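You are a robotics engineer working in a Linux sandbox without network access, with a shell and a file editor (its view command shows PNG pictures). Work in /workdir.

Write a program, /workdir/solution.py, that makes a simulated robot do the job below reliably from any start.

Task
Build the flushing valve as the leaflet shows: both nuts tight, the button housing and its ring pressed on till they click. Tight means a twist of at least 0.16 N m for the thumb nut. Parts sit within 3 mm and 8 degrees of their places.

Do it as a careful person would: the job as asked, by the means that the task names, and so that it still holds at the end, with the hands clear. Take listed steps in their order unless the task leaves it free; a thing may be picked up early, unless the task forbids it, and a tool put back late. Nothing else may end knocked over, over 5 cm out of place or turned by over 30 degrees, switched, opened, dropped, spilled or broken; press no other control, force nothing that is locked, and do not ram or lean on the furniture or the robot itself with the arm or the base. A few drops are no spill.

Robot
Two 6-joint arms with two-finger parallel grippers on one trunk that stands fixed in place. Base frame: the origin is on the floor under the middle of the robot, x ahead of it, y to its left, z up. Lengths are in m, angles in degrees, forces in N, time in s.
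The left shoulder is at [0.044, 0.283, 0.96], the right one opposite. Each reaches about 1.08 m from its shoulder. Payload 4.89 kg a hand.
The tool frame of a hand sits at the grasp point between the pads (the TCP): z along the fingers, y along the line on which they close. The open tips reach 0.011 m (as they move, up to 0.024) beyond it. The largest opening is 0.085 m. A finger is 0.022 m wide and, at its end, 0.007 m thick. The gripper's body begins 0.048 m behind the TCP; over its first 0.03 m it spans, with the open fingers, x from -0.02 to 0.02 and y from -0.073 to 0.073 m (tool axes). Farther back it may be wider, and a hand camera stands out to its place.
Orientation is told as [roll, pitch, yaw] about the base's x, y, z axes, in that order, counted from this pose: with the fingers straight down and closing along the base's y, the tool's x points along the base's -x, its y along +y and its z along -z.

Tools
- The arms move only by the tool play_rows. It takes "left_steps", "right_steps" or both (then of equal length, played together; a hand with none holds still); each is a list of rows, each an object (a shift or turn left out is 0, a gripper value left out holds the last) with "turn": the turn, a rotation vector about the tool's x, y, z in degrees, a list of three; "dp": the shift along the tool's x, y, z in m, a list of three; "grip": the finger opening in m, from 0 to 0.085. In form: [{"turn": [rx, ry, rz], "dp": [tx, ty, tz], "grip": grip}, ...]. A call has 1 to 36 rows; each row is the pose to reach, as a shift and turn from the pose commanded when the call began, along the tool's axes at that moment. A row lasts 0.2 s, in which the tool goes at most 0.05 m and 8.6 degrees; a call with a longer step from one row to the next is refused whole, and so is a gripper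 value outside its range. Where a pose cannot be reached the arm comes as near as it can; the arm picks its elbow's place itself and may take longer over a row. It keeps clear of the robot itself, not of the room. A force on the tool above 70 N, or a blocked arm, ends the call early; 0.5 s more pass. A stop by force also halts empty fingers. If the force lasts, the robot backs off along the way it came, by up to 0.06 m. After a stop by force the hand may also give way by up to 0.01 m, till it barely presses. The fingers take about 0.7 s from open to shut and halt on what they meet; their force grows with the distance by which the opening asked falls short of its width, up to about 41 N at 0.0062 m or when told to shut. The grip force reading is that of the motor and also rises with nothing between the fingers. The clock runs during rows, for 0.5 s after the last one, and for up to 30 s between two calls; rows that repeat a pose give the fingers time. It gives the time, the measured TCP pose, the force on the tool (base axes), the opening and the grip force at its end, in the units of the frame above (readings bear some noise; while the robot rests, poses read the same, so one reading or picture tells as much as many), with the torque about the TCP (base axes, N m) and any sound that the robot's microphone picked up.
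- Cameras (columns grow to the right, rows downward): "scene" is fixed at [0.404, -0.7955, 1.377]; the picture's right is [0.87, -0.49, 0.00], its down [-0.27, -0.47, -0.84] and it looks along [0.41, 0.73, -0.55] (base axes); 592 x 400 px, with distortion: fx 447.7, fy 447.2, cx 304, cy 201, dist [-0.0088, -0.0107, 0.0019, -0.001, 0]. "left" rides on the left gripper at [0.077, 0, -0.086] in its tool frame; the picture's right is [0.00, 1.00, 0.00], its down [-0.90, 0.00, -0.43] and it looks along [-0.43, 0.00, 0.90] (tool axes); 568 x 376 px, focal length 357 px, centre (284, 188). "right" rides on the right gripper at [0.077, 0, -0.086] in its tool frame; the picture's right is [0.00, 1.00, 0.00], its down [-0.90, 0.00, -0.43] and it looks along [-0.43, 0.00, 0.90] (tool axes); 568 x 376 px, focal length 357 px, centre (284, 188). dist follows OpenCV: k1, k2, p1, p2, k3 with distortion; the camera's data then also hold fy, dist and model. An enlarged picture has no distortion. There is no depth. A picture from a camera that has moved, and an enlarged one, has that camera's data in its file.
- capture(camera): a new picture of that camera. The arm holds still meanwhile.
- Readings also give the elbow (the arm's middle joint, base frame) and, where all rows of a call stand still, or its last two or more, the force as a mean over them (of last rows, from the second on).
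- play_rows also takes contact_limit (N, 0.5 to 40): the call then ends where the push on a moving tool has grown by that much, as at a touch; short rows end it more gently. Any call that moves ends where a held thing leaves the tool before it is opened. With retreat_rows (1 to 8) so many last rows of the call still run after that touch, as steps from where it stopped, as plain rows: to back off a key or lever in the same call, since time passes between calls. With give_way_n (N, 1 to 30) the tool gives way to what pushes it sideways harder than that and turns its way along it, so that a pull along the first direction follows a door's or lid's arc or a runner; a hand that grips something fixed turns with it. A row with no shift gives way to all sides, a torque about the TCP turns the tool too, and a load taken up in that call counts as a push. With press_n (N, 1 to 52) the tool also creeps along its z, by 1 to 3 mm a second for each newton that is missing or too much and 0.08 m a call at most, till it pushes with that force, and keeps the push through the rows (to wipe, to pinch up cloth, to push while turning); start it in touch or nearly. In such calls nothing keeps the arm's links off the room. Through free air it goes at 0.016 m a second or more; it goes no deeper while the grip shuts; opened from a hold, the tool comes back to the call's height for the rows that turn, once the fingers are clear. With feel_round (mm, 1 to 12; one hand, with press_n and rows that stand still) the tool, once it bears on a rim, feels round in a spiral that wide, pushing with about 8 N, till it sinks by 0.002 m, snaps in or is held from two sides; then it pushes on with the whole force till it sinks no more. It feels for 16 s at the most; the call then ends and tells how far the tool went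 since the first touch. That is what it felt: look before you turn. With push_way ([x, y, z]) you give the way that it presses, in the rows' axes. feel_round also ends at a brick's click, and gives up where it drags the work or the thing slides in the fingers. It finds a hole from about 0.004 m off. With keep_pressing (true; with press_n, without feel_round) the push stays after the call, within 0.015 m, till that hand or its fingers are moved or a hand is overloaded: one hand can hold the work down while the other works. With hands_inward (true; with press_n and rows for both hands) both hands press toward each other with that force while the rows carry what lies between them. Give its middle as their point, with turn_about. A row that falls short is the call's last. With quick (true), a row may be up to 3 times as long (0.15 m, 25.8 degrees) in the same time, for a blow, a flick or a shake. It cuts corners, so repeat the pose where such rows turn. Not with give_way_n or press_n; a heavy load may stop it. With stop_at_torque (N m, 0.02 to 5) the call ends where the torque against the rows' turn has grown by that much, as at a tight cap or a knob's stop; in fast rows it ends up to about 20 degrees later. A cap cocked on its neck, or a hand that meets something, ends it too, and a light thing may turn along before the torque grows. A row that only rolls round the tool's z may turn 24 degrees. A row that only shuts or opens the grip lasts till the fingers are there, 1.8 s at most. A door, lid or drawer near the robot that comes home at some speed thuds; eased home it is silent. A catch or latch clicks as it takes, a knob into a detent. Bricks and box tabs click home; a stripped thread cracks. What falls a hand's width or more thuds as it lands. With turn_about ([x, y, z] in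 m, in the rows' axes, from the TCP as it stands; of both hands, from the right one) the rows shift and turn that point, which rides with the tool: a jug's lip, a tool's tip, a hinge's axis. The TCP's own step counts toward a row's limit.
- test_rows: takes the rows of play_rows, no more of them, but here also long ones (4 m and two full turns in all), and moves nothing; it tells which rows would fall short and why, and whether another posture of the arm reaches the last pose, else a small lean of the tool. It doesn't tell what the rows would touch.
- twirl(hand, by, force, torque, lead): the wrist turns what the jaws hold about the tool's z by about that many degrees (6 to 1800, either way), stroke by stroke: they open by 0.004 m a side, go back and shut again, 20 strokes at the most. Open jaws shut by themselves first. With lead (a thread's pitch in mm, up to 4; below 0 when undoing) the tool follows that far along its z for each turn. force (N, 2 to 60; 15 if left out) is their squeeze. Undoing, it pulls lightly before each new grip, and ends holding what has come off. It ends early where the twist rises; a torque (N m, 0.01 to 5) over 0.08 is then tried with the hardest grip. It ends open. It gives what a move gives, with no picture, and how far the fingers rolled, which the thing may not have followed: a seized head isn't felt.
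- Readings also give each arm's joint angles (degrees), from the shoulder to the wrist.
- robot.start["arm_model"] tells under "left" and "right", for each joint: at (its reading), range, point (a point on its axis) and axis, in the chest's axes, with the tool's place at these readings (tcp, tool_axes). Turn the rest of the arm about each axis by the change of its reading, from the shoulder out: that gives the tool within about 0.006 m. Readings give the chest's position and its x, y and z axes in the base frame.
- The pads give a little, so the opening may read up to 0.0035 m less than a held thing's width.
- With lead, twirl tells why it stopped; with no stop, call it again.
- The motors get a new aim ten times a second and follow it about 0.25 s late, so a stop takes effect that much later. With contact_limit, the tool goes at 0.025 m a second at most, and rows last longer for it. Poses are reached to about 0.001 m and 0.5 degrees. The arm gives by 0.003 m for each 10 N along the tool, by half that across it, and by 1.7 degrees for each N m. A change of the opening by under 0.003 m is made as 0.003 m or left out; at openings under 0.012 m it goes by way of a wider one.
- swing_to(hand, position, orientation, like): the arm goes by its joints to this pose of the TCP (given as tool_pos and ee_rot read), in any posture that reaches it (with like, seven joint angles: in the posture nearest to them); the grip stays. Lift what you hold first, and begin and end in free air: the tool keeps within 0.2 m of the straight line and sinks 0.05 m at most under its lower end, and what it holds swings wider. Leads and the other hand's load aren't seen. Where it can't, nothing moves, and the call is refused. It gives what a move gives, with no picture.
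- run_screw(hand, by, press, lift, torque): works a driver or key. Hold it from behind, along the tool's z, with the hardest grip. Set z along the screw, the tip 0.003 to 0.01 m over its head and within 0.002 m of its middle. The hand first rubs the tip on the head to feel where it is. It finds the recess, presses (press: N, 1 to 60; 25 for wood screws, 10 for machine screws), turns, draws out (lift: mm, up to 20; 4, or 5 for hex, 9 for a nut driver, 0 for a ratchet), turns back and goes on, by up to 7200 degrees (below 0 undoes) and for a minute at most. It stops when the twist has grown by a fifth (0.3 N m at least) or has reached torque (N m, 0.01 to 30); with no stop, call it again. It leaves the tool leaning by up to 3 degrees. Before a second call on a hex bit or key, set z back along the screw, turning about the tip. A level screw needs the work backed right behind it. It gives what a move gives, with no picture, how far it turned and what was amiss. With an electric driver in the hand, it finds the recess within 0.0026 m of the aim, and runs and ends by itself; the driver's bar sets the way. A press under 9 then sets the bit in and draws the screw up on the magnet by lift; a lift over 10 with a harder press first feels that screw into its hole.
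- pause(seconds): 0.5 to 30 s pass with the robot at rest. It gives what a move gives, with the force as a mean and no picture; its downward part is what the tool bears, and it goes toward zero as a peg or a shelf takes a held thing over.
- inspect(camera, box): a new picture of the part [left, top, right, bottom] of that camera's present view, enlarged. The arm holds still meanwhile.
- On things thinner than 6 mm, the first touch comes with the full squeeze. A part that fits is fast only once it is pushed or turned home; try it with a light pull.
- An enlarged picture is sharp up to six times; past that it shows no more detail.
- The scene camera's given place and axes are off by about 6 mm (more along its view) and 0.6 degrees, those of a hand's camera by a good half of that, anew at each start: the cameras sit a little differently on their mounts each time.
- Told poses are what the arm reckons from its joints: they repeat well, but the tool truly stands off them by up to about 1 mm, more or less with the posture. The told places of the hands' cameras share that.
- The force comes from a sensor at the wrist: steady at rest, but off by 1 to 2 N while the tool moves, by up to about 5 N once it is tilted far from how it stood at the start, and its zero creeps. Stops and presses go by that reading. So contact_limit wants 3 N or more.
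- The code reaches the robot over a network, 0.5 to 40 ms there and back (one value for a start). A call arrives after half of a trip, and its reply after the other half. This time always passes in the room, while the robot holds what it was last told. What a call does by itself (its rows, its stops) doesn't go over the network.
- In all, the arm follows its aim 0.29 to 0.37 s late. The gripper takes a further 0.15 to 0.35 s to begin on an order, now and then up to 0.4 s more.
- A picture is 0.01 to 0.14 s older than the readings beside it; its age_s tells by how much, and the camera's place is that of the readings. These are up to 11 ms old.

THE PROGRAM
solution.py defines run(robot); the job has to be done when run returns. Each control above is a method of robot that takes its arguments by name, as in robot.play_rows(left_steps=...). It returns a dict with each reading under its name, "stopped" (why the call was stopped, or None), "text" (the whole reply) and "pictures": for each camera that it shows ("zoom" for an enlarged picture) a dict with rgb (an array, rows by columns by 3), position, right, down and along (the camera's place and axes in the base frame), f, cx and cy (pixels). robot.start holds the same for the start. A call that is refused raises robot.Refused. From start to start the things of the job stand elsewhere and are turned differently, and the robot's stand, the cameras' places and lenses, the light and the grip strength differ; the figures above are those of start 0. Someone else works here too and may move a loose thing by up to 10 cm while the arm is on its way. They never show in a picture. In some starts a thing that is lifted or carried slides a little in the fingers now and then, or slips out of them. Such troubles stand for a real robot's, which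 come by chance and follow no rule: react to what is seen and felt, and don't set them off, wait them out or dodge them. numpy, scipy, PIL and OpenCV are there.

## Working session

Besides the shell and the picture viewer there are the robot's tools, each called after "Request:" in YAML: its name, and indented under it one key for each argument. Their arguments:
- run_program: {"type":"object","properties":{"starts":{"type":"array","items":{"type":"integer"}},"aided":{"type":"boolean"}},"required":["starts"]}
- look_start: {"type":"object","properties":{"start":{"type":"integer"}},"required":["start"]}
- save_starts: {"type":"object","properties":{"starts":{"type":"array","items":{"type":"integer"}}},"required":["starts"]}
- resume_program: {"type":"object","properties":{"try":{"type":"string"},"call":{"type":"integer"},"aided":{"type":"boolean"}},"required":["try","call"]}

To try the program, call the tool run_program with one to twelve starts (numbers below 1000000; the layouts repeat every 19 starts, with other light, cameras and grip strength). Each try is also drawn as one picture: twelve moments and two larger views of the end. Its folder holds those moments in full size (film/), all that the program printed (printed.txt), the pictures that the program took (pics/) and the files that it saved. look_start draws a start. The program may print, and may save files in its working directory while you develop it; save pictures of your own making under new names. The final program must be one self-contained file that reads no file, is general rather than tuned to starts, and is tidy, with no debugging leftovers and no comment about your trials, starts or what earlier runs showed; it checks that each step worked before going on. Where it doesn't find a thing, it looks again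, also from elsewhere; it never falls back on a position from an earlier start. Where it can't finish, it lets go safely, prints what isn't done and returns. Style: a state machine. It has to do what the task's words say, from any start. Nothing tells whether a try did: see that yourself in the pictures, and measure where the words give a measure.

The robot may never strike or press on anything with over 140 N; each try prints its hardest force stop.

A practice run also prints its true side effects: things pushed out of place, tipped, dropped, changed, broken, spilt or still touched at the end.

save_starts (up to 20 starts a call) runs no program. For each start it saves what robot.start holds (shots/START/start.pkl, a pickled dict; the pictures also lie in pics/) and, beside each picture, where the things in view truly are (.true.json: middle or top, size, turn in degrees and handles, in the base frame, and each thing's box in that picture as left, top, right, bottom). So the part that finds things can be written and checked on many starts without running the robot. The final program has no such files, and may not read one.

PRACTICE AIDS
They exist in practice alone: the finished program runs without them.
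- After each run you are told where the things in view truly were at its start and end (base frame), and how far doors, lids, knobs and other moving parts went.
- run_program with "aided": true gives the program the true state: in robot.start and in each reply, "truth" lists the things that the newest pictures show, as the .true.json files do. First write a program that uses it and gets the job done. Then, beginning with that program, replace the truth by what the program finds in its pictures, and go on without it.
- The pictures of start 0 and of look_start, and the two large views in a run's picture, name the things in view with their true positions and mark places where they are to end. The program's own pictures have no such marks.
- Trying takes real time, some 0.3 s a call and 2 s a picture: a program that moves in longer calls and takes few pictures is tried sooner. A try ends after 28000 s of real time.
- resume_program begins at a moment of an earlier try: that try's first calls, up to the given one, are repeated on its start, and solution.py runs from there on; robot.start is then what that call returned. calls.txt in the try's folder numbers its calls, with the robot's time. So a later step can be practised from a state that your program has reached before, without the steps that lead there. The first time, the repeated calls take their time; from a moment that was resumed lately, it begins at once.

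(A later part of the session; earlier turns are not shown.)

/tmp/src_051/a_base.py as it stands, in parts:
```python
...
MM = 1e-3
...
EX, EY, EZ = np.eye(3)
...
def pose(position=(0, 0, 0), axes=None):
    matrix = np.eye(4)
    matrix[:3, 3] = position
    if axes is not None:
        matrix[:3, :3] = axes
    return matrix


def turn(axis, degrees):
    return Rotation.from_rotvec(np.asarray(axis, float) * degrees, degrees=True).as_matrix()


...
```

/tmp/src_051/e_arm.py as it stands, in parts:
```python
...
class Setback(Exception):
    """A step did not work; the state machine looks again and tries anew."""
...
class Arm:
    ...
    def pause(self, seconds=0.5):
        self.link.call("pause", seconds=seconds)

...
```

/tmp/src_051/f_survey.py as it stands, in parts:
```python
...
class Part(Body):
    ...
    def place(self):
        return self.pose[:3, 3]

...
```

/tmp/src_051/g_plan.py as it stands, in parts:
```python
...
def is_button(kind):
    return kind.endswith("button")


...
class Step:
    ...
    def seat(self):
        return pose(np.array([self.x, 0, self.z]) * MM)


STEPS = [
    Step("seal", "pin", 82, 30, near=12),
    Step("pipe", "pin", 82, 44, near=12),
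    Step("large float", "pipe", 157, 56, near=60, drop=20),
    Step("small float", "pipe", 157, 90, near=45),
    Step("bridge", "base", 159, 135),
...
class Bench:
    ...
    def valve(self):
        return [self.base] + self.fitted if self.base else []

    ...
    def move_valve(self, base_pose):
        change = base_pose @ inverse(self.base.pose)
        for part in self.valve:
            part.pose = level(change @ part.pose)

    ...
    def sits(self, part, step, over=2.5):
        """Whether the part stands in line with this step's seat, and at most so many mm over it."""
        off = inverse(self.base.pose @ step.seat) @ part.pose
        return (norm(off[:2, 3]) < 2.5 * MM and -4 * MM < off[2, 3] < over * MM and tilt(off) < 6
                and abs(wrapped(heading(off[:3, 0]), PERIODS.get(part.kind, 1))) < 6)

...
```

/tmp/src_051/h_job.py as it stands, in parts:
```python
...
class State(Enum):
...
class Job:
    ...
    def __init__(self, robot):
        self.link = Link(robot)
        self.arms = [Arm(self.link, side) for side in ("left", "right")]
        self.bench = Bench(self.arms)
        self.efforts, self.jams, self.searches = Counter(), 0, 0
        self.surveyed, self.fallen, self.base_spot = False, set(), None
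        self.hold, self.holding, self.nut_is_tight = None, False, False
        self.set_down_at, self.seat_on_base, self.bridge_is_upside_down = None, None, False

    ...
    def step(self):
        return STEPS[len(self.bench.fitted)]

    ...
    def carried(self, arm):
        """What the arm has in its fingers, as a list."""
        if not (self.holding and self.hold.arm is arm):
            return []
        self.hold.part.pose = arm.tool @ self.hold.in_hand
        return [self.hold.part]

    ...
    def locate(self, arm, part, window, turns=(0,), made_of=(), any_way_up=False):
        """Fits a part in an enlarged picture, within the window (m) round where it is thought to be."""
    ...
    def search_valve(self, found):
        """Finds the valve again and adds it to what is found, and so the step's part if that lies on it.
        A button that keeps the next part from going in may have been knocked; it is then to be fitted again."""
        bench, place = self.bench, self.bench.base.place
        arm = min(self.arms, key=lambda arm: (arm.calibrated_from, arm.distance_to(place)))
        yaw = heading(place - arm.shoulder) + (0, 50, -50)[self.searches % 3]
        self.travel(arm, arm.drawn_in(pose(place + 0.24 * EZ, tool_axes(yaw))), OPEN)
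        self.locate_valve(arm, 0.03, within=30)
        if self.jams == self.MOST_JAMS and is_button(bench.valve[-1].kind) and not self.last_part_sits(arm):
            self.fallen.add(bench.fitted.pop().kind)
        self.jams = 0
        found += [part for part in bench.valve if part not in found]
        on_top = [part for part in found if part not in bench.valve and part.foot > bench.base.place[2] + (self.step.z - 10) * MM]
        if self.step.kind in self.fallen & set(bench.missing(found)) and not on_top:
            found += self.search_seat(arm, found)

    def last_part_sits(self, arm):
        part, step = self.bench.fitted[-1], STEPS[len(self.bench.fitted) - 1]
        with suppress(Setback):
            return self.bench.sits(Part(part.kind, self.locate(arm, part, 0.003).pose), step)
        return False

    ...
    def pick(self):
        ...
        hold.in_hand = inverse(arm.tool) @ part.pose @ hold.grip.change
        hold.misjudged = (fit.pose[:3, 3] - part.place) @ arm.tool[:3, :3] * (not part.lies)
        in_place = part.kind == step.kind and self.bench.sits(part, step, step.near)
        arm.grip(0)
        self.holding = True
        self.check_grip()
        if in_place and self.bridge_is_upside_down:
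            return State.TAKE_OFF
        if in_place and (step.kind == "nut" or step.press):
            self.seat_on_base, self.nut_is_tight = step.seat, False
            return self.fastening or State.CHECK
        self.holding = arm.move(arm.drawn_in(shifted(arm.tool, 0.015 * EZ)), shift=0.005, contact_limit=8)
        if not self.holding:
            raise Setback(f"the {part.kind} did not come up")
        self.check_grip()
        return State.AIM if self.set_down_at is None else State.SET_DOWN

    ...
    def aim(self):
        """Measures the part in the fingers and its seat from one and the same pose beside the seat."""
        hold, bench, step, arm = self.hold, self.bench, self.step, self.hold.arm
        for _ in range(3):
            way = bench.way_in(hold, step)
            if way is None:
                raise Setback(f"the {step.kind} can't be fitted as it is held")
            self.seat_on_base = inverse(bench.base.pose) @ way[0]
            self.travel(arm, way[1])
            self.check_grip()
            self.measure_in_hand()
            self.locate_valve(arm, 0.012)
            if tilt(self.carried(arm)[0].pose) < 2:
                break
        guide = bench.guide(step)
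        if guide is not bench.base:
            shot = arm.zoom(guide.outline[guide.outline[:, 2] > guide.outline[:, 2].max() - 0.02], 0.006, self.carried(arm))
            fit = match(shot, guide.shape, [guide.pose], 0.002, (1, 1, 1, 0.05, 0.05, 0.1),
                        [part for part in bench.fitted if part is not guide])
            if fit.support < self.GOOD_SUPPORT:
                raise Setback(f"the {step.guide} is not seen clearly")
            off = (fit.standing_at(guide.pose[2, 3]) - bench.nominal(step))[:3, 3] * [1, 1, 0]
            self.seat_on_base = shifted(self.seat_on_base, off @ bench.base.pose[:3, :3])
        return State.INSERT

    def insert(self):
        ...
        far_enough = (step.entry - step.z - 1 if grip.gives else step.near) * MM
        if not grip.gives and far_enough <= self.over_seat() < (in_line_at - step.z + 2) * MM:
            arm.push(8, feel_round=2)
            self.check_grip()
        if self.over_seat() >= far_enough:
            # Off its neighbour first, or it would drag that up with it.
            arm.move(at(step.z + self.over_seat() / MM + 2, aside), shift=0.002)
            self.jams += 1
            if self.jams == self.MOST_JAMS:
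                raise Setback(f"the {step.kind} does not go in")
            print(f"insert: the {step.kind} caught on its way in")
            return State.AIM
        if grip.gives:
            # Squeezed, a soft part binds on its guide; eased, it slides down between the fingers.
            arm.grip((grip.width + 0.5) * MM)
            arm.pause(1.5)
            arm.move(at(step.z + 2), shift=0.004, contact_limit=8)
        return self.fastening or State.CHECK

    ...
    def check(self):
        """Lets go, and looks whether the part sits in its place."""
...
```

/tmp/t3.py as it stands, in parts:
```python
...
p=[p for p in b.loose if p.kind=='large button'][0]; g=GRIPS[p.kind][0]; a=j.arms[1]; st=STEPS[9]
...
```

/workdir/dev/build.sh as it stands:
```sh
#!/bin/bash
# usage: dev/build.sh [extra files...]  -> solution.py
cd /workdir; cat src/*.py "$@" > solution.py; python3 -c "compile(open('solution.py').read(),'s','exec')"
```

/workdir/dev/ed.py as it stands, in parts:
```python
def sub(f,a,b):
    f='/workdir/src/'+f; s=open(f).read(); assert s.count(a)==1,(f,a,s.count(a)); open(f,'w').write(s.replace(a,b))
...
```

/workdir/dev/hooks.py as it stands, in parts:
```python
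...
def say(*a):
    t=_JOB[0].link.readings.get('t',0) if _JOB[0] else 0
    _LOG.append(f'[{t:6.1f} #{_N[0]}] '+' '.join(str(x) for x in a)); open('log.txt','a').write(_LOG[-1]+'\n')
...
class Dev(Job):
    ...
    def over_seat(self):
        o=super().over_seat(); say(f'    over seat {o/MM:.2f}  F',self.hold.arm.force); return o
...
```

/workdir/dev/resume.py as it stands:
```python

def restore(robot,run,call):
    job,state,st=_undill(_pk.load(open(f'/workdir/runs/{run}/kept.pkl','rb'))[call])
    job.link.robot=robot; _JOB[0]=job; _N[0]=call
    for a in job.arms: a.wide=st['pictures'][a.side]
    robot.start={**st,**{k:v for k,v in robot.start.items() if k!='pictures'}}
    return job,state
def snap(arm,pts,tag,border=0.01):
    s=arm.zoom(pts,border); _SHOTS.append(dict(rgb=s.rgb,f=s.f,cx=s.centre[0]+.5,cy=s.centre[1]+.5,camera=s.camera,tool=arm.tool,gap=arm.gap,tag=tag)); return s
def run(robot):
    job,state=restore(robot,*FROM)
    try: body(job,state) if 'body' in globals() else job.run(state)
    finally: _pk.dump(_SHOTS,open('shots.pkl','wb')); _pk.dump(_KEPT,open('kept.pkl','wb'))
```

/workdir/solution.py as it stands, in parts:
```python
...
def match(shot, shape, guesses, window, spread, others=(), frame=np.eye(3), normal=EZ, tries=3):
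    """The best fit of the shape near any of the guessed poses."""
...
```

```bash
cd /workdir && cat dev/truth.py | head -30; sed -n 140,156p src/b_shapes.py; grep -n "def float_shape" -A8 src/b_shapes.py; grep -h -A14 "INSERT small float" runs/047_start8[78]/log.txt | cut -c1-220 | head -24
```

```text
TRUE_KINDS={"flushing valve base":"base","valve seal":"seal","overflow pipe":"pipe","large float":"large float","small float":"small float","valve bridge":"bridge","large button":"large button","small button":"small button","thumb nut":"nut","button housing":"housing","button ring":"ring"}
def true_parts(things):
    out=[]
    for t in things:
        k=TRUE_KINDS.get(t['name'])
        if not k: continue
        R=turn(EZ,t['yaw'] if k in PERIODS else 0); c=np.array([t['centre'][0],t['centre'][1],t['foot_top_z'][0]])
        if k=='small button': c=c-R@EX*0.0122
        if k=='large button': c=c+R@EX*0.0082
        out.append(Part(k,pose(c,R)))
    return out
class BoxTable:
    def __init__(s,parts):
        P=np.array([p.place for p in parts]); s.lo=P.min(0)[:2]-0.05; s.hi=P.max(0)[:2]+0.05; s.lo=np.minimum(s.lo,(0.64,-0.6)); s.hi=np.maximum(s.hi,(1.08,0.6))
        s.obstacles=np.array([(max(1.10,s.hi[0]+0.01),y,TABLE_Z+z) for y in np.arange(-0.25,0.25,0.01) for z in np.arange(0.01,0.3,0.02)])
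    def spots(s,near,within,margin):
        g=np.array([(x,y,TABLE_Z) for x in np.arange(s.lo[0]+margin,s.hi[0]-margin,0.015) for y in np.arange(s.lo[1]+margin,s.hi[1]-margin,0.015)])
        d=norm(g-near); return list(g[np.argsort(d)][:int((d<within).sum())])
    half_arc, half_chord = np.degrees(np.arccos(side * flat / radius)), np.sqrt(radius ** 2 - flat ** 2)
    shape = Shape(same_upside_down=True).circles((radius, 0), (radius, height), arc=(middle - half_arc, middle + half_arc))
    shape.circles((dot_radius, height + 0.6), at=(dot_x, 0))
    shape.dot = Shape().circles((dot_radius, height + 0.6), at=(dot_x, 0))
    shape.lines(*[(flat, y * half_chord, z * height) for y, z in ((1, 0), (1, 1), (-1, 1), (-1, 0), (1, 0))])
    return shape.tube(0, radius, 0, height, planes=[(-side * EX, -side * flat)])


SHAPES = {
    "base": base_shape(),
    "seal": Shape().circles((28, 0), (28, 4), (13, 4), (13, 14), (6.5, 14), (6.5, 0))
                   .tube(6.5, 28, 0, 4).tube(6.5, 13, 4, 14),
    "pipe": Shape().circles((21.1, 0), (21.1, 11.5), (15.1, 111.5), (12.1, 113), (8, 0))
                   .tube(6.5, 21.1, 0, 11.5).tube(12.1, 15.1, 11.5, 111.5).tube(12.1, 13.5, 111, 113),
    "large float": float_shape(27, 34),
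    "small float": float_shape(23, 20),
    "bridge": Shape(same_upside_down=True).slab(58, 24, 10, hole=16).circles((16, 0), (16, 10))
130:def float_shape(radius, height):
131-    shape = Shape(same_upside_down=True)
132-    shape.circles((15.6, height - 1.2), (16.8, height), (radius - 1.5, height), (radius, height - 1.5),
133-                  (15.6, 1.2), (16.8, 0), (radius - 1.5, 0), (radius, 1.5))
134-    return shape.tube(15.6, radius, 1.5, height - 1.5).tube(16.8, radius - 1.5, 0, height, round_wall=False)
135-
136-
137-def button_shape(flat, side, dot_x, dot_radius):
138-    """A piece of a 40 mm cylinder on the given side (+1 or -1) of its flat face at x = flat."""
[ 331.6 #248] INSERT small float left
[ 343.0 #255]     grip 46.0 of 46 force 47.1
[ 343.0 #255]     over seat -0.00  F [0.  0.  3.3]
[ 343.0 #255]     over seat -0.00  F [0.  0.  3.3]
[ 343.0 #255] CHECK small float left
[ 348.4 #260]     fit82 ? sup 0.89 c 0.88 d [ 0.4 -0.3  0.5] r [-0.  -0.1 20.2] at [723.8  48.8 741.3]
[ 348.4 #261]     fit83 small float sup 0.96 c 0.91 d [-0.7  0.6 -0. ] r [0.1 0.1 0. ] at [723.2  49.4 830.7]
[ 348.4 #261]     seated off [-0.77  0.6   0.  ]
[ 348.4 #261] PLAN 
[ 348.4 #261]     -> CALIBRATE ('bridge', 'right', 0) None 0.0s
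[ 348.4 #261] CALIBRATE bridge right
[ 359.1 #266]     fit84 base sup 0.86 c 0.84 d [-2.2  5.5 -1.8] r [ 0.1 -0.1  0.3] at [721.7  54.2 739. ]
[ 362.8 #270]     fit85 base sup 0.68 c 0.63 d [ 1.   0.3 -0.7] r [ 0.2 -0.3  0.2] at [722.7  54.5 738.3]
[ 362.8 #270]     fit86 base sup 0.68 c 0.63 d [ 0.1  0.1 -0. ] r [ 0.1 -0.1  0. ] at [722.8  54.6 738.3]
[ 368.2 #274]     fit87 base sup 0.80 c 0.72 d [ 6.6 -2.1  0.2] r [-0.1 -0.2 -0.4] at [729.3  52.5 738.5]
--
[ 393.9 #286] INSERT small float left
[ 405.6 #293]     grip 45.5 of 46 force 49.7
[ 405.6 #293]     over seat 0.08  F [-0.1  0.5  4. ]
[ 405.6 #293]     over seat 0.08  F [-0.1  0.5  4. ]
[ 405.6 #293] CHECK small float left
[ 411.7 #298]     fit100 ? sup 0.84 c 0.80 d [-0.  -0.   0.8] r [ 0.  -0.1 19.9] at [710.   22.  742.1]
[ 411.7 #299]     fit101 small float sup 0.97 c 0.94 d [-0.9  0.5 -0. ] r [ 0.1  0.  -0. ] at [708.8  22.  831.3]
[ 411.7 #299]     seated off [-1.3   0.19  0.  ]
```

```bash
cd /workdir && cat > /tmp/x.py <<'P'

_ins=Dev.insert
def _insert(self):
    h=self.hold
    say('    part',np.round(self.carried(h.arm)[0].pose[:3,:]*[1,1,1,1000],3).tolist(),'seat',np.round(self.seat[:3,3]/MM,2))
    r=_ins(self)
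    if r is State.AIM: return None
    return r
Dev.insert=_insert
P
dev/build.sh dev/truth.py dev/hooks.py /tmp/x.py
```

```text
(no output)
```

Request:
run_program:
  starts: [112]

```text
start 112: the program ran to its end; ended at 1435 s after 802 calls; force stops 0; side effects: none; picture: runs/053_start112/film.png
truly, at the start (base frame, m): flushing valve base middle [0.938, -0.162, 0.819], turned 121.0 degrees; valve seal middle [0.728, 0.026, 0.747], turned -58.0 degrees; overflow pipe middle [0.868, 0.017, 0.796], turned -52.0 degrees; large float middle [0.733, 0.238, 0.757], turned 3.0 degrees; small float middle [0.86, 0.162, 0.75], turned 81.0 degrees; valve bridge middle [0.861, -0.34, 0.745], turned 40.0 degrees; large button middle [0.677, -0.251, 0.752], turned -165.0 degrees; small button middle [0.715, -0.345, 0.752], turned -87.0 degrees; thumb nut middle [0.94, 0.033, 0.748], turned 133.0 degrees; thumb nut middle [0.778, -0.173, 0.748], turned 35.0 degrees; button housing middle [0.71, -0.145, 0.758], turned -113.0 degrees; button ring middle [0.695, -0.44, 0.747], turned 37.0 degrees
truly, at the end (base frame, m): flushing valve base middle [0.754, -0.016, 0.819], turned 131.0 degrees; valve seal middle [0.755, -0.015, 0.777], turned -50.0 degrees; large float middle [0.753, -0.016, 0.813], turned -15.0 degrees; small float middle [0.754, -0.016, 0.84], turned 77.0 degrees; valve bridge middle [0.755, -0.015, 0.88], turned -49.0 degrees; large button middle [0.75, -0.01, 0.923], turned -48.0 degrees; small button middle [0.763, -0.025, 0.923], turned -48.0 degrees; thumb nut middle [0.784, -0.049, 0.893], turned 30.0 degrees; thumb nut middle [0.724, 0.018, 0.893], turned -85.0 degrees; button housing middle [0.755, -0.015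, 0.903], turned -129.0 degrees; button ring middle [0.755, -0.015, 0.919], turned 93.0 degrees
aim: the right arm was stopped: stopped in row 9 (right hand): the held thing left the tool; the commanded pose is now the measured one
set_down: the right arm was stopped: stopped in row 1 (right hand): the held thing left the tool; the commanded pose is now the measured one
```

```bash
cd /workdir && dev/build.sh && cmp solution.py dev/final_051.py && sed -n 503,548p runs/052_start112/calls.txt | awk '{printf "%s:%s:%s  ", $1,$2,$4}'; echo; grep -h "over seat" runs/0[34]*/log.txt | wc -l; python3 - <<'P'
import glob,re,collections
D=collections.defaultdict(list)
for f in sorted(glob.glob('/workdir/runs/0[345]*/log.txt')):
    st='';first=False
    for l in open(f):
        b=l.split('] ',1)[-1].strip()
        if re.match(r'[A-Z_]{3,}\b',b) and not b.startswith('SETBACK'): st=b; first=True; continue
        if st.startswith('INSERT') and b.startswith('over seat') and first:
            first=False; D[' '.join(st.split()[1:-1])].append((float(b.split()[2]),f.split('/')[-2]))
for k in ('pipe','large float','small float','bridge','housing'):
    v=sorted(D[k]); print(k,len(v),'median',v[len(v)//2][0],'top',v[-9:])
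P
```

```text
503:696.1:inspect  504:696.2:inspect  505:696.6:inspect  506:697.8:play_rows  507:699.1:play_rows  508:699.9:play_rows  509:700.7:play_rows  510:701.5:play_rows  511:706.2:play_rows  512:708.4:play_rows  513:709.6:play_rows  514:711.4:play_rows  515:712.8:play_rows  516:713.8:pause  517:713.9:inspect  518:714.5:inspect  519:718.2:play_rows  520:719.2:pause  521:719.2:inspect  522:720.1:play_rows  523:721.6:play_rows  524:721.7:inspect  525:722.6:play_rows  526:723.4:play_rows  527:724.2:play_rows  528:726.2:play_rows  529:727.6:play_rows  530:731.1:play_rows  531:732.1:pause  532:732.2:inspect  533:732.2:inspect  534:732.6:inspect  535:733.8:play_rows  536:735.1:play_rows  537:735.9:play_rows  538:736.8:play_rows  539:737.6:play_rows  540:739.0:play_rows  541:749.6:play_rows  542:752.6:play_rows  543:753.6:play_rows  544:755.1:play_rows  545:756.1:pause  546:756.1:inspect  547:756.6:inspect  548:758.8:play_rows  
1632
pipe 79 median 0.05 top [(0.25, '045_start85'), (0.26, '038_start42'), (0.28, '038_start49'), (0.3, '040_start69'), (0.33, '038_start50'), (0.53, '041_start77'), (0.71, '040_start65'), (2.4, '033_start23'), (3.64, '040_start67')]
large float 78 median 20.0 top [(20.5, '040_start65'), (20.51, '040_start69'), (20.52, '041_start83'), (20.61, '040_start67'), (20.62, '040_start70'), (20.62, '047_start95'), (20.76, '040_start71'), (20.81, '040_start66'), (20.99, '047_start92')]
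small float 79 median -0.05 top [(0.19, '038_start44'), (0.2, '040_start71'), (0.2, '041_start77'), (0.24, '033_start35'), (0.26, '047_start96'), (0.27, '039_start62'), (0.29, '037_start30'), (0.36, '037_start32'), (0.38, '047_start95')]
bridge 80 median -0.12 top [(0.14, '041_start86'), (0.15, '033_start25'), (0.36, '037_start36'), (0.45, '040_start67'), (0.72, '047_start87'), (22.44, '031_start12'), (22.62, '039_start60'), (23.69, '041_start75'), (23.88, '041_start77')]
housing 79 median 1.4 top [(1.6, '040_start65'), (1.6, '040_start71'), (1.6, '053_start112'), (1.67, '038_start42'), (1.7, '037_start36'), (1.8, '047_start90'), (1.84, '038_start44'), (1.85, '039_start54'), (10.28, '037_start34')]
```

```bash
cd /workdir && cat > solution.py <<'P'
import numpy as np, cv2
def show(tag,r):
    print(tag,{k.replace('left_',''):r.get(k) for k in ('t','left_tool_pos','left_ee_rot','left_contact_force','left_ft_torque','left_finger_gap','stopped')})
def look(robot,tag):
    robot.inspect(camera='left',box=[184,150,384,376])
def run(robot):
    show('start',robot.start); print(robot.start['text'][:500])
    look(robot,'a')
    g=0.046
    show('ease',robot.play_rows(left_steps=[{'grip':0.054}]))
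    show('wait',robot.pause(seconds=1.5))
    look(robot,'b')
P
```

```text
(no output)
```

Request:
resume_program:
  try: "052_start112"
  call: 541

```text
start 112: the program ran to its end; ended at 753 s after 4 calls; force stops 0; side effects: none; picture: runs/054_start112/film.png
truly, at the start (base frame, m): flushing valve base middle [0.938, -0.162, 0.819], turned 121.0 degrees; valve seal middle [0.728, 0.026, 0.747], turned -58.0 degrees; overflow pipe middle [0.868, 0.017, 0.796], turned -52.0 degrees; large float middle [0.733, 0.238, 0.757], turned 3.0 degrees; small float middle [0.86, 0.162, 0.75], turned 81.0 degrees; valve bridge middle [0.861, -0.34, 0.745], turned 40.0 degrees; large button middle [0.677, -0.251, 0.752], turned -165.0 degrees; small button middle [0.715, -0.345, 0.752], turned -87.0 degrees; thumb nut middle [0.94, 0.033, 0.748], turned 133.0 degrees; thumb nut middle [0.778, -0.173, 0.748], turned 35.0 degrees; button housing middle [0.71, -0.145, 0.758], turned -113.0 degrees; button ring middle [0.695, -0.44, 0.747], turned 37.0 degrees
truly, at the end (base frame, m): flushing valve base middle [0.754, -0.03, 0.819], turned 137.0 degrees; valve seal middle [0.754, -0.03, 0.777], turned -44.0 degrees; overflow pipe middle [0.755, -0.03, 0.84], turned -50.0 degrees; large float middle [0.754, -0.031, 0.813], turned -23.0 degrees; small float middle [0.754, -0.03, 0.84], turned 68.0 degrees; large button middle [0.677, -0.251, 0.752], turned -165.0 degrees; small button middle [0.715, -0.345, 0.752], turned -87.0 degrees; thumb nut middle [0.855, -0.114, 0.748], turned 133.0 degrees; thumb nut middle [0.75, -0.19, 0.748], turned 34.0 degrees; button housing middle [0.66, -0.145, 0.758], turned -114.0 degrees; button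 ring middle [0.695, -0.44, 0.747], turned 37.0 degrees; flushing valve leaflet middle [1.187, -0.116, 0.873], turned -88.0 degrees
start {'t': 749.6, 'tool_pos': [0.7534, -0.0286, 0.9115], 'ee_rot': [-0.5, -1.0, -26.7], 'contact_force': [0.4, -0.8, 1.0], 'ft_torque': [0.12, 0.04, 0.0], 'finger_gap': 0.0456, 'stopped': 'stopped in row 12 (left hand): it sank and bears again, or is held from two sides; the commanded pose is now the measured one'}
t: 749.6
left_tool_pos: [0.7534, -0.0286, 0.9115]
left_ee_rot: [-0.5, -1.0, -26.7]
left_contact_force: [0.4, -0.8, 1.0]
left_mean force: [0.09, -0.8, 7.59]
left_ft_torque: [0.12, 0.04, 0.0]
left_finger_gap: 0.0456
left_grasp_force: 34.1
left_joint angles: [23.4, 50.2, 0.0, 51.6, 102.8, 89.4, -3.3]
left_elbow: [0.3569, 0.284, 1.2321]
right_tool_pos: [0.4399, -0.4998, 1.08]
right_ee_rot: [0.0, 0.2, -0.3]
right_contact_force: [-0.1, -0.1, -0.4]
right_mean force: [-0.19, -0.19, -0.18]
right_ft_torqu
ease {'t': 750.8, 'tool_pos': [0.7534, -0.0286, 0.9115], 'ee_rot': [-0.5, -1.0, -26.7], 'contact_force': [0.3, -0.7, 0.7], 'ft_torque': [0.13, 0.04, 0.0], 'finger_gap': 0.0543, 'stopped': None}
wait {'t': 752.9, 'tool_pos': [0.7534, -0.0286, 0.9115], 'ee_rot': [-0.5, -1.0, -26.7], 'contact_force': [0.4, -0.4, 0.5], 'ft_torque': [0.1, 0.05, 0.0], 'finger_gap': 0.0543, 'stopped': None}
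```

```bash
cd /workdir && PYTHONPATH=dev python3 - <<'P'
from ed import *
sub('g_plan.py','''157, 56, near=60, drop=20)''','''157, 56, near=97, drop=20)''')
sub('g_plan.py','''157, 90, near=45)''','''157, 90, near=63)''')
sub('h_job.py','''        self.surveyed, self.fallen, self.base_spot = False, set(), None
''','''        self.surveyed, self.valve_is_in_doubt, self.fallen, self.base_spot = False, False, set(), None
''')
sub('h_job.py','''        A button that keeps the next part from going in may have been knocked; it is then to be fitted again."""''',
'''        Parts that have been knocked out of their places are to be fitted again."""''')
sub('h_job.py','''        if self.jams == self.MOST_JAMS and is_button(bench.valve[-1].kind) and not self.last_part_sits(arm):
            self.fallen.add(bench.fitted.pop().kind)
        self.jams = 0
''','''        while self.valve_is_in_doubt and bench.fitted and not self.last_part_sits(arm):
            self.fallen.add(bench.fitted.pop().kind)
        self.valve_is_in_doubt = False
''')
sub('h_job.py','''        part, step = self.bench.fitted[-1], STEPS[len(self.bench.fitted) - 1]
        with suppress(Setback):
            return self.bench.sits(Part(part.kind, self.locate(arm, part, 0.003).pose), step)
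''','''        part, step = self.bench.fitted[-1], STEPS[len(self.bench.fitted) - 1]
        with suppress(Setback):
            return step.is_fastened or self.bench.sits(Part(part.kind, self.locate(arm, part, 0.003).pose), step)
''')
sub('h_job.py','''        if in_place and (step.kind == "nut" or step.press):''','''        if in_place and step.is_fastened:''')
sub('g_plan.py','''        return pose(np.array([self.x, 0, self.z]) * MM)
''','''        return pose(np.array([self.x, 0, self.z]) * MM)

    @property
    def is_fastened(self):
        return self.kind == "nut" or self.press is not None
''')
sub('h_job.py','''                raise Setback(f"the {step.guide} is not seen clearly")''','''                self.valve_is_in_doubt = True
                raise Setback(f"the {step.guide} is not seen clearly")''')
sub('h_job.py','''            if self.jams == self.MOST_JAMS:
''','''            if self.jams == self.MOST_JAMS:
                self.valve_is_in_doubt = True
''')
P
dev/build.sh; grep -n "\.near\|jams" src/*.py; grep -n "def missing" -A8 src/g_plan.py; grep -n "def where_to_search" -A12 src/g_plan.py; grep -n "def valve" -A6 src/g_plan.py | head -30; grep -n "PLAN\|mount\|-> " runs/053_start112/log.txt | grep -v "PLAN" | cut -c1-150 | tail -32; sed -n 566,582p runs/052_start112/calls.txt | awk '{printf "%s:%s:%s  ", $1,$2,$4}'
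```

```text
src/h_job.py:39:        self.efforts, self.jams, self.searches = Counter(), 0, 0
src/h_job.py:265:        self.set_down_at, self.jams = None, 0
src/h_job.py:281:        parts = [part for part in parts if bench.sits(part, step, step.near)] or parts
src/h_job.py:296:                 if part.kind == step.kind and (part.kind == "bridge" or bench.sits(part, step, step.near))]
src/h_job.py:326:        return not self.fastening and self.bench.sits(part, self.step, self.step.near if self.step.press else 2.5)
src/h_job.py:428:        in_place = part.kind == step.kind and self.bench.sits(part, step, step.near)
src/h_job.py:524:        far_enough = (step.entry - step.z - 1 if grip.gives else step.near) * MM
src/h_job.py:531:            self.jams += 1
src/h_job.py:532:            if self.jams == self.MOST_JAMS:
199:    def missing(self, found):
200-        """The kinds of part that are still needed but not among these."""
201-        needed = Counter(["base"] + [step.kind for step in STEPS[len(self.fitted):]])
202-        return needed - Counter(part.kind for part in found if part not in self.fitted)
203-
204-    def where_to_search(self):
205-        return Table.GRID[self.table.open_top if self.table else Table.GRID[..., 0] < FARTHEST_X]
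206-
207-    def move_valve(self, base_pose):
204:    def where_to_search(self):
205-        return Table.GRID[self.table.open_top if self.table else Table.GRID[..., 0] < FARTHEST_X]
206-
207-    def move_valve(self, base_pose):
208-        change = base_pose @ inverse(self.base.pose)
209-        for part in self.valve:
210-            part.pose = level(change @ part.pose)
211-
212-    def set_base(self, found):
213-        """Puts the valve where the base was found, the same way round as before; gives its parts."""
214-        self.base = self.base or found
215-        flipped = found.pose[:3, 0] @ self.base.pose[:3, 0] < 0
216-        self.move_valve(found.pose @ pose(axes=turn(EZ, 180 * flipped)))
183:    def valve(self):
184-        return [self.base] + self.fitted if self.base else []
185-
186-    @property
187:    def valve_top(self):
188-        return max(part.top for part in self.valve)
189-
190-    def parts(self, but=()):
191-        return [part for part in self.valve + self.loose if part not in but]
192-
193-    def surfaces(self, but=()):
2:[   0.0 #0]     -> SURVEY None None 0.0s
53:[  52.1 #49]     -> CALIBRATE ('pipe', 'left', 15) [0.855 0.08 ] 0.4s
66:[ 106.9 #82]     mount 9 [2.06 5.19 2.66] [ 0.05  0.1  -0.04] base [ 938.  -162.2  741.2] [-0.004   0.0028  1.    ] miss 0.25
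68:[ 106.9 #82]     -> PICK ('pipe', 'left', 15) [0.855 0.08 ] 0.1s
82:[ 131.7 #102]     -> PICK ('seal', 'left', 0) [0.69  0.125] 0.1s
95:[ 156.7 #122]     -> CALIBRATE ('base', 'right', 60) None 1.8s
106:[ 210.8 #155]     mount 9 [-0.14  0.37 -7.09] [ 0.2   0.01 -0.42] base [ 937.7 -162.4  741.4] [-1.7e-03 -3.0e-04  1.0e+00] miss 0.2
108:[ 210.8 #155]     -> DRAW_BASE ('base', 'right', 60) None 1.8s
114:[ 245.4 #168]     -> CALIBRATE ('nut', 'left', 15) [ 0.855 -0.115] 0.3s
125:[ 303.6 #202]     mount 9 [2.3  5.25 3.1 ] [0.07 0.04 0.14] base [754.5 -16.3 741. ] [-2.e-04  1.e-04  1.e+00] miss 0.26
127:[ 303.6 #202]     -> PICK ('nut', 'left', 15) [ 0.855 -0.115] 0.2s
140:[ 333.7 #222]     -> PICK ('seal', 'left', 0) None 0.3s
161:[ 377.6 #255]     -> PICK ('pipe', 'left', 0) None 0.1s
183:[ 412.0 #283]     -> PICK ('large float', 'left', 0) None 0.1s
205:[ 448.2 #312]     -> PICK ('small float', 'left', 0) None 0.1s
227:[ 483.6 #341]     -> CALIBRATE ('bridge', 'right', 0) None 0.0s
238:[ 535.8 #374]     mount 9 [ 0.58  0.94 -7.31] [ 0.3  -0.13 -0.16] base [754.4 -16.5 741.4] [3.e-04 6.e-04 1.e+00] miss 0.35
240:[ 535.8 #374]     -> PICK ('bridge', 'right', 0) None 0.0s
262:[ 568.5 #401]     -> PICK ('nut', 'right', 0) None 0.2s
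289:[ 764.7 #436]     -> PICK ('nut', 'right', 0) None 0.2s
317:[ 961.5 #471]     -> PICK ('housing', 'right', 0) None 0.1s
345:[1015.1 #511]     -> PICK ('small button', 'right', 0) None 0.0s
368:[1045.8 #537]     -> PICK ('large button', 'right', 0) None 0.0s
379:[1067.1 #551]     -> SURVEY None None 0.0s
413:[1118.7 #588]     -> PICK ('large button', 'right', 90) [ 0.733 -0.169] 0.1s
425:[1146.1 #606]     -> SURVEY ('large button', 'right', 90) [ 0.733 -0.169] 0.0s
474:[1201.0 #645]     -> PICK ('large button', 'right', 55) [ 0.728 -0.171] 0.1s
485:[1231.1 #660]     -> SURVEY None [ 0.728 -0.171] 0.0s
522:[1288.3 #698]     -> PICK ('large button', 'right', 55) [ 0.788 -0.185] 0.1s
534:[1318.3 #718]     -> PICK ('large button', 'right', 0) None 0.0s
564:[1367.6 #755]     -> PICK ('ring', 'right', 0) None 0.1s
592:[1426.5 #798]     -> FINISH None None 0.0s
566:779.8:play_rows  567:779.8:inspect  568:782.0:play_rows  569:783.3:play_rows  570:784.7:play_rows  571:785.7:pause  572:785.8:inspect  573:790.6:play_rows  574:791.8:play_rows  575:792.9:pause  576:798.0:play_rows  577:799.1:pause  578:799.1:inspect  579:799.9:inspect  580:800.0:capture  581:804.9:play_rows  582:805.9:pause  
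```

```bash
cd /workdir && cat > /tmp/x.py <<'P'

FROM=('053_start112',312)
def body(job,state):
    job.link.readings.update({k:v for k,v in job.link.robot.start.items() if k!='pictures' and k!='arm_model'})
    job.valve_is_in_doubt=False
    job.bench.move_valve(pose([0.754,-0.030,job.bench.base.place[2]],turn(EZ,137+180*(job.bench.base.pose[0,0]>0))))
    job.base_spot=job.bench.base.place
    h=job.hold; job.holding=True; job.seat_on_base=job.step.seat
    say('over',job.over_seat(), 'limit', job.step.near)
    say(job.check())
    say([p.kind for p in job.bench.fitted])
P
dev/build.sh dev/truth.py dev/hooks.py dev/resume.py /tmp/x.py
```

```text
(no output)
```

Request:
resume_program:
  try: "052_start112"
  call: 542

```text
start 112: the program ran to its end; ended at 758 s after 6 calls; force stops 0; side effects: none; picture: runs/055_start112/film.png
truly, at the start (base frame, m): flushing valve base middle [0.938, -0.162, 0.819], turned 121.0 degrees; valve seal middle [0.728, 0.026, 0.747], turned -58.0 degrees; overflow pipe middle [0.868, 0.017, 0.796], turned -52.0 degrees; large float middle [0.733, 0.238, 0.757], turned 3.0 degrees; small float middle [0.86, 0.162, 0.75], turned 81.0 degrees; valve bridge middle [0.861, -0.34, 0.745], turned 40.0 degrees; large button middle [0.677, -0.251, 0.752], turned -165.0 degrees; small button middle [0.715, -0.345, 0.752], turned -87.0 degrees; thumb nut middle [0.94, 0.033, 0.748], turned 133.0 degrees; thumb nut middle [0.778, -0.173, 0.748], turned 35.0 degrees; button housing middle [0.71, -0.145, 0.758], turned -113.0 degrees; button ring middle [0.695, -0.44, 0.747], turned 37.0 degrees
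truly, at the end (base frame, m): flushing valve base middle [0.754, -0.03, 0.819], turned 137.0 degrees; valve seal middle [0.754, -0.03, 0.777], turned -44.0 degrees; overflow pipe middle [0.755, -0.03, 0.84], turned -50.0 degrees; large float middle [0.754, -0.03, 0.813], turned -22.0 degrees; small float middle [0.754, -0.03, 0.84], turned 70.0 degrees; valve bridge middle [0.861, -0.34, 0.745], turned 40.0 degrees; large button middle [0.677, -0.251, 0.752], turned -165.0 degrees; small button middle [0.715, -0.345, 0.752], turned -87.0 degrees; thumb nut middle [0.855, -0.114, 0.748], turned 133.0 degrees; thumb nut middle [0.75, -0.19, 0.748], turned 34.0 degrees; button housing middle [0.66, -0.145, 0.758], turned -114.0 degrees; button ring middle [0.695, -0.44, 0.747], turned 37.0 degrees
```

```bash
cd /workdir && cut -c1-170 runs/055_start112/log.txt; cat > /tmp/x.py <<'P'

FROM=('053_start112',312)
def body(job,state):
    job.link.readings.update({k:v for k,v in job.link.robot.start.items() if k!='pictures' and k!='arm_model'})
    job.bench.move_valve(pose([0.754,-0.030,job.bench.base.place[2]],turn(EZ,137+180*(job.bench.base.pose[0,0]>0))))
    job.base_spot=job.bench.base.place
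    job.hold=None; job.holding=False; job.surveyed=False; job.valve_is_in_doubt=True; job.fallen|={'small float'}
    job.run()
_cf=Dev.count_as_fitted
def _cf2(self,part):
    r=_cf(self,part)
    return State.FINISH if len(self.bench.fitted)==5 else r
Dev.count_as_fitted=_cf2
P
dev/build.sh dev/truth.py dev/hooks.py dev/resume.py /tmp/x.py
```

```text
[ 752.6 #312]     over seat 54.58  F [ 0.4 -0.8  2.9]
[ 752.6 #312] over 0.054577550159198074 limit 63
[ 752.6 #312] CHECK small float left
[ 757.3 #317]     fit0 ? sup 0.94 c 0.92 d [-0.2  0.7  0.3] r [ 0.   0.  19.9] at [753.8 -29.3 741.3]
[ 757.3 #318]     fit1 small float sup 0.97 c 0.93 d [-0.3 -0.3 -0.1] r [ 0.1  0.1 -0. ] at [753.5 -29.6 830.9]
[ 757.3 #318]     seated off [-0.03 -0.46  0.  ]
[ 757.3 #318] State.PLAN
[ 757.3 #318] ['seal', 'pipe', 'large float', 'small float']
```

Request:
resume_program:
  try: "052_start112"
  call: 572

```text
start 112: the program ran to its end; ended at 1161 s after 279 calls; force stops 0; side effects: none; picture: runs/056_start112/film.png
truly, at the start (base frame, m): flushing valve base middle [0.938, -0.162, 0.819], turned 121.0 degrees; valve seal middle [0.728, 0.026, 0.747], turned -58.0 degrees; overflow pipe middle [0.868, 0.017, 0.796], turned -52.0 degrees; large float middle [0.733, 0.238, 0.757], turned 3.0 degrees; small float middle [0.86, 0.162, 0.75], turned 81.0 degrees; valve bridge middle [0.861, -0.34, 0.745], turned 40.0 degrees; large button middle [0.677, -0.251, 0.752], turned -165.0 degrees; small button middle [0.715, -0.345, 0.752], turned -87.0 degrees; thumb nut middle [0.94, 0.033, 0.748], turned 133.0 degrees; thumb nut middle [0.778, -0.173, 0.748], turned 35.0 degrees; button housing middle [0.71, -0.145, 0.758], turned -113.0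 degrees; button ring middle [0.695, -0.44, 0.747], turned 37.0 degrees
truly, at the end (base frame, m): flushing valve base middle [0.754, -0.03, 0.819], turned 137.0 degrees; valve seal middle [0.754, -0.03, 0.777], turned -44.0 degrees; overflow pipe middle [0.78, 0.125, 0.796], turned -88.0 degrees; large float middle [0.78, 0.126, 0.769], turned -58.0 degrees; small float middle [0.855, 0.097, 0.75], turned 3.0 degrees; valve bridge middle [0.861, -0.34, 0.745], turned 40.0 degrees; large button middle [0.677, -0.251, 0.752], turned -165.0 degrees; small button middle [0.715, -0.345, 0.752], turned -87.0 degrees; thumb nut middle [0.855, -0.114, 0.748], turned 133.0 degrees; thumb nut middle [0.75, -0.19, 0.748], turned 34.0 degrees; button housing middle [0.66, -0.145, 0.758], turned -114.0 degrees; button ring middle [0.695, -0.44, 0.747], turned 37.0 degrees
aim: the pipe is not seen in the fingers
survey: not found on the table: pipe
survey: not found on the table: pipe
Not done: pipe, large float, small float, bridge, nut, nut, housing, small button, large button, ring
```

```bash
cd /workdir && dev/build.sh && cut -c1-150 runs/056_start112/log.txt | grep -v "fit.* \(nut\|ring\|housing\|bridge\|small button\|large button\|small float\) " | head -90
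```

```text
[ 785.8 #312] PLAN 
[ 785.8 #312]     -> SURVEY None None 0.0s
[ 785.8 #312] SURVEY 
[ 793.7 #317]     fit0 ? sup 0.93 c 0.90 d [-0.3  0.3 -0.1] r [-0.   0.  29.8] at [753.7 -29.7 740.9]
[ 793.7 #318]     fit1 large float sup 0.28 c 0.23 d [-3.3 -0.9 -1. ] r [ 0.  -0.1 -0. ] at [749.2 -30.2 796. ]
[ 793.7 #319]     fit2 pipe sup 0.19 c 0.12 d [ 5.1 -1.6 -1.6] r [-0.1 -0.2  0. ] at [758.1 -31.3 783.4]
[ 793.7 #320]     fit3 seal sup 0.99 c 0.97 d [-0.1 -0.4 -0.4] r [-0.  0. -0.] at [753.7 -29.7 770.6]
[ 793.7 #322]     fit4 pipe sup 0.37 c 0.35 d [-2.  -8.6 30.7] r [-0.2 -0.2 -0. ] at [751.7 -38.3 815.7]
[ 793.7 #322]     fit5 pipe sup 0.38 c 0.33 d [-4.1  9.  -2. ] r [11.8 -0.2  0. ] at [747.6 -41.7 815.1]
[ 793.7 #322]     fit6 pipe sup 0.39 c 0.34 d [ -4.2  -2.2 108.3] r [-0.2 -0.1 -0. ] at [747.5 -40.5 928.1]
[ 810.4 #336]     fit21 pipe sup 0.69 c 0.64 d [-79.6 -80.7   5. ] r [   1.4    1.5 -175.6] at [865.3  14.2 766.7]
[ 810.4 #336]     fit22 pipe sup 0.74 c 0.72 d [-1.1  1.3  3.1] r [-0.4  0.3 -0.2] at [864.3  15.5 769.8]
[ 810.4 #336]     fit23 large float sup 0.26 c 0.23 d [-0.6  2.7 -0.7] r [-0.   0.1 -0. ] at [884.4  32.7 739.3]
[ 810.4 #336]     fit24 large float sup 0.87 c 0.85 d [19.3 36.7  1.1] r [  0.4   0.7 155.8] at [894.9  50.3 768.1]
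[ 810.4 #336]     fit31 large float sup 0.87 c 0.85 d [-0.   0.3  2.8] r [12.  0.  0.] at [894.9  50.3 768.1]
[ 810.4 #336]     fit32 pipe sup 0.78 c 0.71 d [-1.4 -0.2 -5.7] r [12.1 -0.1  0.1] at [862.9  16.7 773.5]
[ 810.4 #336]     fit33 pipe sup 0.48 c 0.39 d [70.3 81.  -4.4] r [ 0.5 -0.5  0.3] at [937.2  99.5 765.3]
[ 810.4 #337]     fit34 pipe sup 0.85 c 0.81 d [-80.1 -66.6   2.6] r [   3.1    2.  -144.8] at [874.4  23.  764.3]
[ 810.4 #337]     fit38 pipe sup 0.86 c 0.82 d [-0.3 -0.8 -8.8] r [14.4  3.  -0.3] at [874.1  23.3 765. ]
[ 810.4 #337]     fit39 pipe sup 0.64 c 0.52 d [68.8 82.4 -0.8] r [-0.2  0.1 -0.1] at [945.8 108.5 763.5]
[ 839.6 #361]     found [('small float', array([852.,  97., 741.]), 0), ('large float', array([895.,  50., 768.]), 89), ('pipe', array([875.,  22., 76
[ 839.6 #361] PLAN 
[ 839.6 #361]     -> PICK ('pipe', 'left', 65) [0.9  0.17] 0.2s
[ 839.6 #361] PICK pipe left
[ 852.9 #367]     fit48 pipe sup 0.62 c 0.33 d [ 1.6 -8.6  4.7] r [-0.4  0.4  8.1] at [871.3  19.3 766.8]
[ 852.9 #367]     fit49 pipe sup 0.83 c 0.62 d [-3.4 -4.2 -0.7] r [ 0.5 -0.4  0.1] at [868.   15.1 766.1]
[ 852.9 #367]     fit50 pipe sup 0.84 c 0.63 d [ 0.  -1.1 -9.7] r [ 9.6 -3.   0.3] at [868.   15.1 766. ]
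[ 852.9 #367]     fit51 pipe sup 0.48 c 0.26 d [73.6 88.7 -0.7] r [-0.3  0.2 -0. ] at [944.1 106.9 765.4]
[ 856.8 #370]     fit52 pipe sup 0.73 c 0.66 d [0.3 1.4 5. ] r [-0.7  0.6 -0.1] at [866.7  13.9 767.1]
[ 856.8 #370]     fit53 pipe sup 0.89 c 0.83 d [ 1.2  1.3 -1.7] r [ 1.1 -0.9  0.1] at [868.   15.2 765.5]
[ 861.4 #374]     grip 30.0 of 30 force 34.5
[ 862.9 #375]     grip 30.0 of 30 force 34.2
[ 862.9 #375] SET_DOWN pipe left
[ 868.5 #377]     grip 30.0 of 30 force 35.0
[ 868.5 #378]     fit54 pipe sup 0.53 c 0.49 d [ 47.3  18.7 -14.1] r [ 13.9 -37.    0.1] at [920.7 178.3 775.4]
[ 878.1 #383]     fit55 pipe sup 0.83 c 0.80 d [-3.4 -1.  -1.2] r [ 0.1 -0.1  0. ] at [896.6 169.4 739.8]
[ 878.1 #383] PLAN 
[ 878.1 #383]     -> PICK ('pipe', 'left', 0) None 0.1s
[ 878.1 #383] PICK pipe left
[ 887.0 #387]     fit56 pipe sup 0.64 c 0.53 d [1.  0.2 0.1] r [0. 0. 0.] at [897.2 169.4 741.1]
[ 887.0 #387]     fit57 pipe sup 0.64 c 0.52 d [ 0.  0. -0.] r [ 0.  0. -0.] at [897.2 169.4 741.1]
[ 887.0 #387]     fit58 pipe sup 0.65 c 0.55 d [ 0.5 12.4 -1.2] r [12.  -0.8 -5. ] at [897.7 169.3 741.2]
[ 887.0 #387]     fit59 pipe sup 0.37 c 0.27 d [  1.1   0.2 112.5] r [-0.1  1.2 -0. ] at [898.3 169.5 857.6]
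[ 890.6 #390]     fit60 pipe sup 0.59 c 0.48 d [0.2 0.1 0. ] r [ 0.1  0.1 -0. ] at [897.5 169.5 741. ]
[ 890.6 #390]     fit61 pipe sup 0.58 c 0.46 d [-0.  0. -0.] r [ 0.  0. -0.] at [897.4 169.5 741. ]
[ 894.7 #394]     grip 30.0 of 30 force 34.7
[ 896.1 #395]     grip 30.0 of 30 force 34.8
[ 896.1 #395] AIM pipe left
[ 900.9 #397]     grip 30.0 of 30 force 34.5
[ 900.9 #398]     fit62 pipe sup 0.60 c 0.59 d [-10.3   5.1 -14.9] r [ 3.6  6.8 -0.1] at [802.9 -55.9 912.4]
[ 900.9 #398]   SETBACK the pipe is not seen in the fingers
[ 900.9 #398] RECOVER pipe left
[ 900.9 #398] SET_DOWN pipe left
[ 906.3 #400]     grip 30.0 of 30 force 34.8
[ 906.3 #401]     fit63 pipe sup 0.55 c 0.53 d [ -8.4   3.6 -15.5] r [ 2.5  5.4 -0. ] at [804.9 111.6 774.6]
[ 911.5 #402]     play_rows {'contact_limit': 4} stopped= the force on the tool changed by as much as was asked; the commanded p [] F [0.6, -0.4, 1.5]
[ 915.2 #406]     fit64 pipe sup 0.62 c 0.50 d [-0.1  0.2 -0.2] r [ 0.  -0.1 -0. ] at [779.9 125.2 740.8]
[ 915.2 #406]     fit65 pipe sup 0.62 c 0.51 d [ 0.1 -0.  -0. ] r [-0. -0.  0.] at [779.9 125.1 740.8]
[ 915.2 #406] PLAN 
[ 915.2 #406]     -> SURVEY ('pipe', 'left', 0) [0.78  0.125] 0.0s
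[ 915.2 #406] SURVEY 
[ 919.6 #410]     fit66 ? sup 0.89 c 0.88 d [0.2 0.4 0.1] r [ 0.1 -0.  30.1] at [753.9 -29.3 741.1]
[ 919.6 #412]     fit67 pipe sup 0.39 c 0.33 d [ 9.2  6.4 14.6] r [-0.  -0.6 -0. ] at [763.1 -22.9 799.6]
[ 919.6 #412]     fit68 pipe sup 0.40 c 0.34 d [ 0.1 12.6 -2.3] r [12.2  0.5  5. ] at [763.1 -22.8 798.5]
[ 919.6 #412]     fit69 pipe sup 0.60 c 0.31 d [ -5.    2.9 216.8] r [-0.2  0.4 -0. ] at [ 758.1  -20.  1020.4]
[ 919.6 #412]     fit70 pipe sup 0.66 c 0.37 d [  0.3 -12.9  11. ] r [12.  0. -0.] at [ 758.4  -20.5 1030. ]
[ 919.6 #412]     fit71 pipe sup 0.45 c 0.30 d [ 3.000e-01 -1.000e-01 -1.086e+02] r [0.6 0.4 0. ] at [758.4 -20.2 907.7]
[ 919.6 #412]     fit72 pipe sup 0.70 c 0.37 d [  0.3 -13.3   7.8] r [12.9  0.3 -0. ] at [ 758.7  -21.4 1036.4]
[ 919.6 #412]     fit73 pipe sup 0.51 c 0.33 d [   0.    -3.3 -105.8] r [0.8 0.3 0. ] at [758.4 -23.8 920.3]
[ 926.8 #417]     fit74 pipe sup 0.51 c 0.29 d [-77.2 -14.2  -1.9] r [   3.3    0.6 -129.2] at [787.3  86.2 759.8]
[ 926.8 #417]     fit75 pipe sup 0.53 c 0.27 d [ 3.8 -5.3 -0.1] r [ 0.  -0.  -0.1] at [791.1  80.9 759.8]
[ 926.8 #417]     fit76 large float sup 0.64 c 0.58 d [0.7 7.6 8.6] r [ 0.1  0.3 -0. ] at [780.7 122.6 748.6]
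[ 926.8 #417]     fit77 large float sup 0.66 c 0.60 d [-1.1  1.5  2.3] r [-0. -0.  0.] at [779.6 124.1 750.9]
[ 926.8 #417]     fit78 large float sup 0.51 c 0.19 d [ 51.4 -24.8  -1.4] r [  -0.2   -0.  -109.6] at [811.7 108.7 765.6]
[ 926.8 #417]     fit79 large float sup 0.59 c 0.36 d [ 4.3 -5.   0.3] r [ 0.  -0.1 -0.1] at [816.  103.7 766. ]
[ 926.8 #417]     fit92 large float sup 0.67 c 0.60 d [-0.2  3.8 -0. ] r [12.   1.2 12. ] at [779.4 124.3 751.2]
[ 926.8 #417]     fit93 large float sup 0.62 c 0.46 d [ 7.8 -9.  -3.7] r [12. -0. -0.] at [823.8  94.4 759.9]
[ 926.8 #417]     fit94 large float sup 0.62 c 0.39 d [ 0.4 -1.   0.9] r [11.9 -0.3 -4.5] at [824.2  93.2 758.5]
[ 934.8 #421]     fit97 large float sup 0.79 c 0.73 d [-0.8 -6.9  9.3] r [ 0.2  0.1 -0. ] at [779.2 123.1 749.3]
[ 934.8 #421]     fit98 large float sup 0.79 c 0.72 d [-0.3  1.4  2.2] r [-0.  0.  0.] at [778.9 124.5 751.5]
[ 934.8 #421]     fit99 large float sup 0.42 c 0.40 d [-36.9 -13.9   1.5] r [  1.3   0.8 125.8] at [751.6 125.8 768.5]
[ 934.8 #421]     fit100 large float sup 0.39 c 0.37 d [-0.   0.1  0.1] r [ 0. -0.  0.] at [751.6 125.8 768.6]
[ 934.8 #421]     fit105 large float sup 0.80 c 0.72 d [-0.3  5.   2.1] r [11.9 -0.5 -5. ] at [778.9 124.6 751.8]
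[ 934.8 #421]     fit106 large float sup 0.42 c 0.39 d [-0.5  7.6 12.3] r [12.   0.   0.1] at [751.1 133.5 781.1]
[ 956.1 #441]     fit127 pipe sup 0.35 c 0.29 d [10.6  5.4 -0.9] r [-0.1 -0.2  0. ] at [ 695.6 -439.6  739.1]
[ 956.1 #441]     fit128 pipe sup 0.34 c 0.31 d [ 0.  -0.   0.1] r [-0.2 -0.1 -0. ] at [ 695.6 -439.6  739.2]
[ 956.1 #441]     fit130 pipe sup 0.37 c 0.33 d [-0.1 12.3 -1. ] r [ 11.8  -1.5 -11.9] at [ 695.6 -439.7  739.6]
[ 956.1 #441]     fit131 pipe sup 0.47 c 0.39 d [1.4 0.5 1.5] r [-1.1  2.8 -0. ] at [ 697.  -439.1  744.7]
[ 956.1 #441]     fit132 pipe sup 0.50 c 0.42 d [  0.5 -12.3   0.3] r [10.7 -1.6  0.1] at [ 697.5 -439.1  743.4]
[ 956.1 #441]     fit133 pipe sup 0.34 c 0.30 d [-1.9 -0.8 -2. ] r [-0.4 -0.2  0. ] at [ 695.  -440.   738.7]
```

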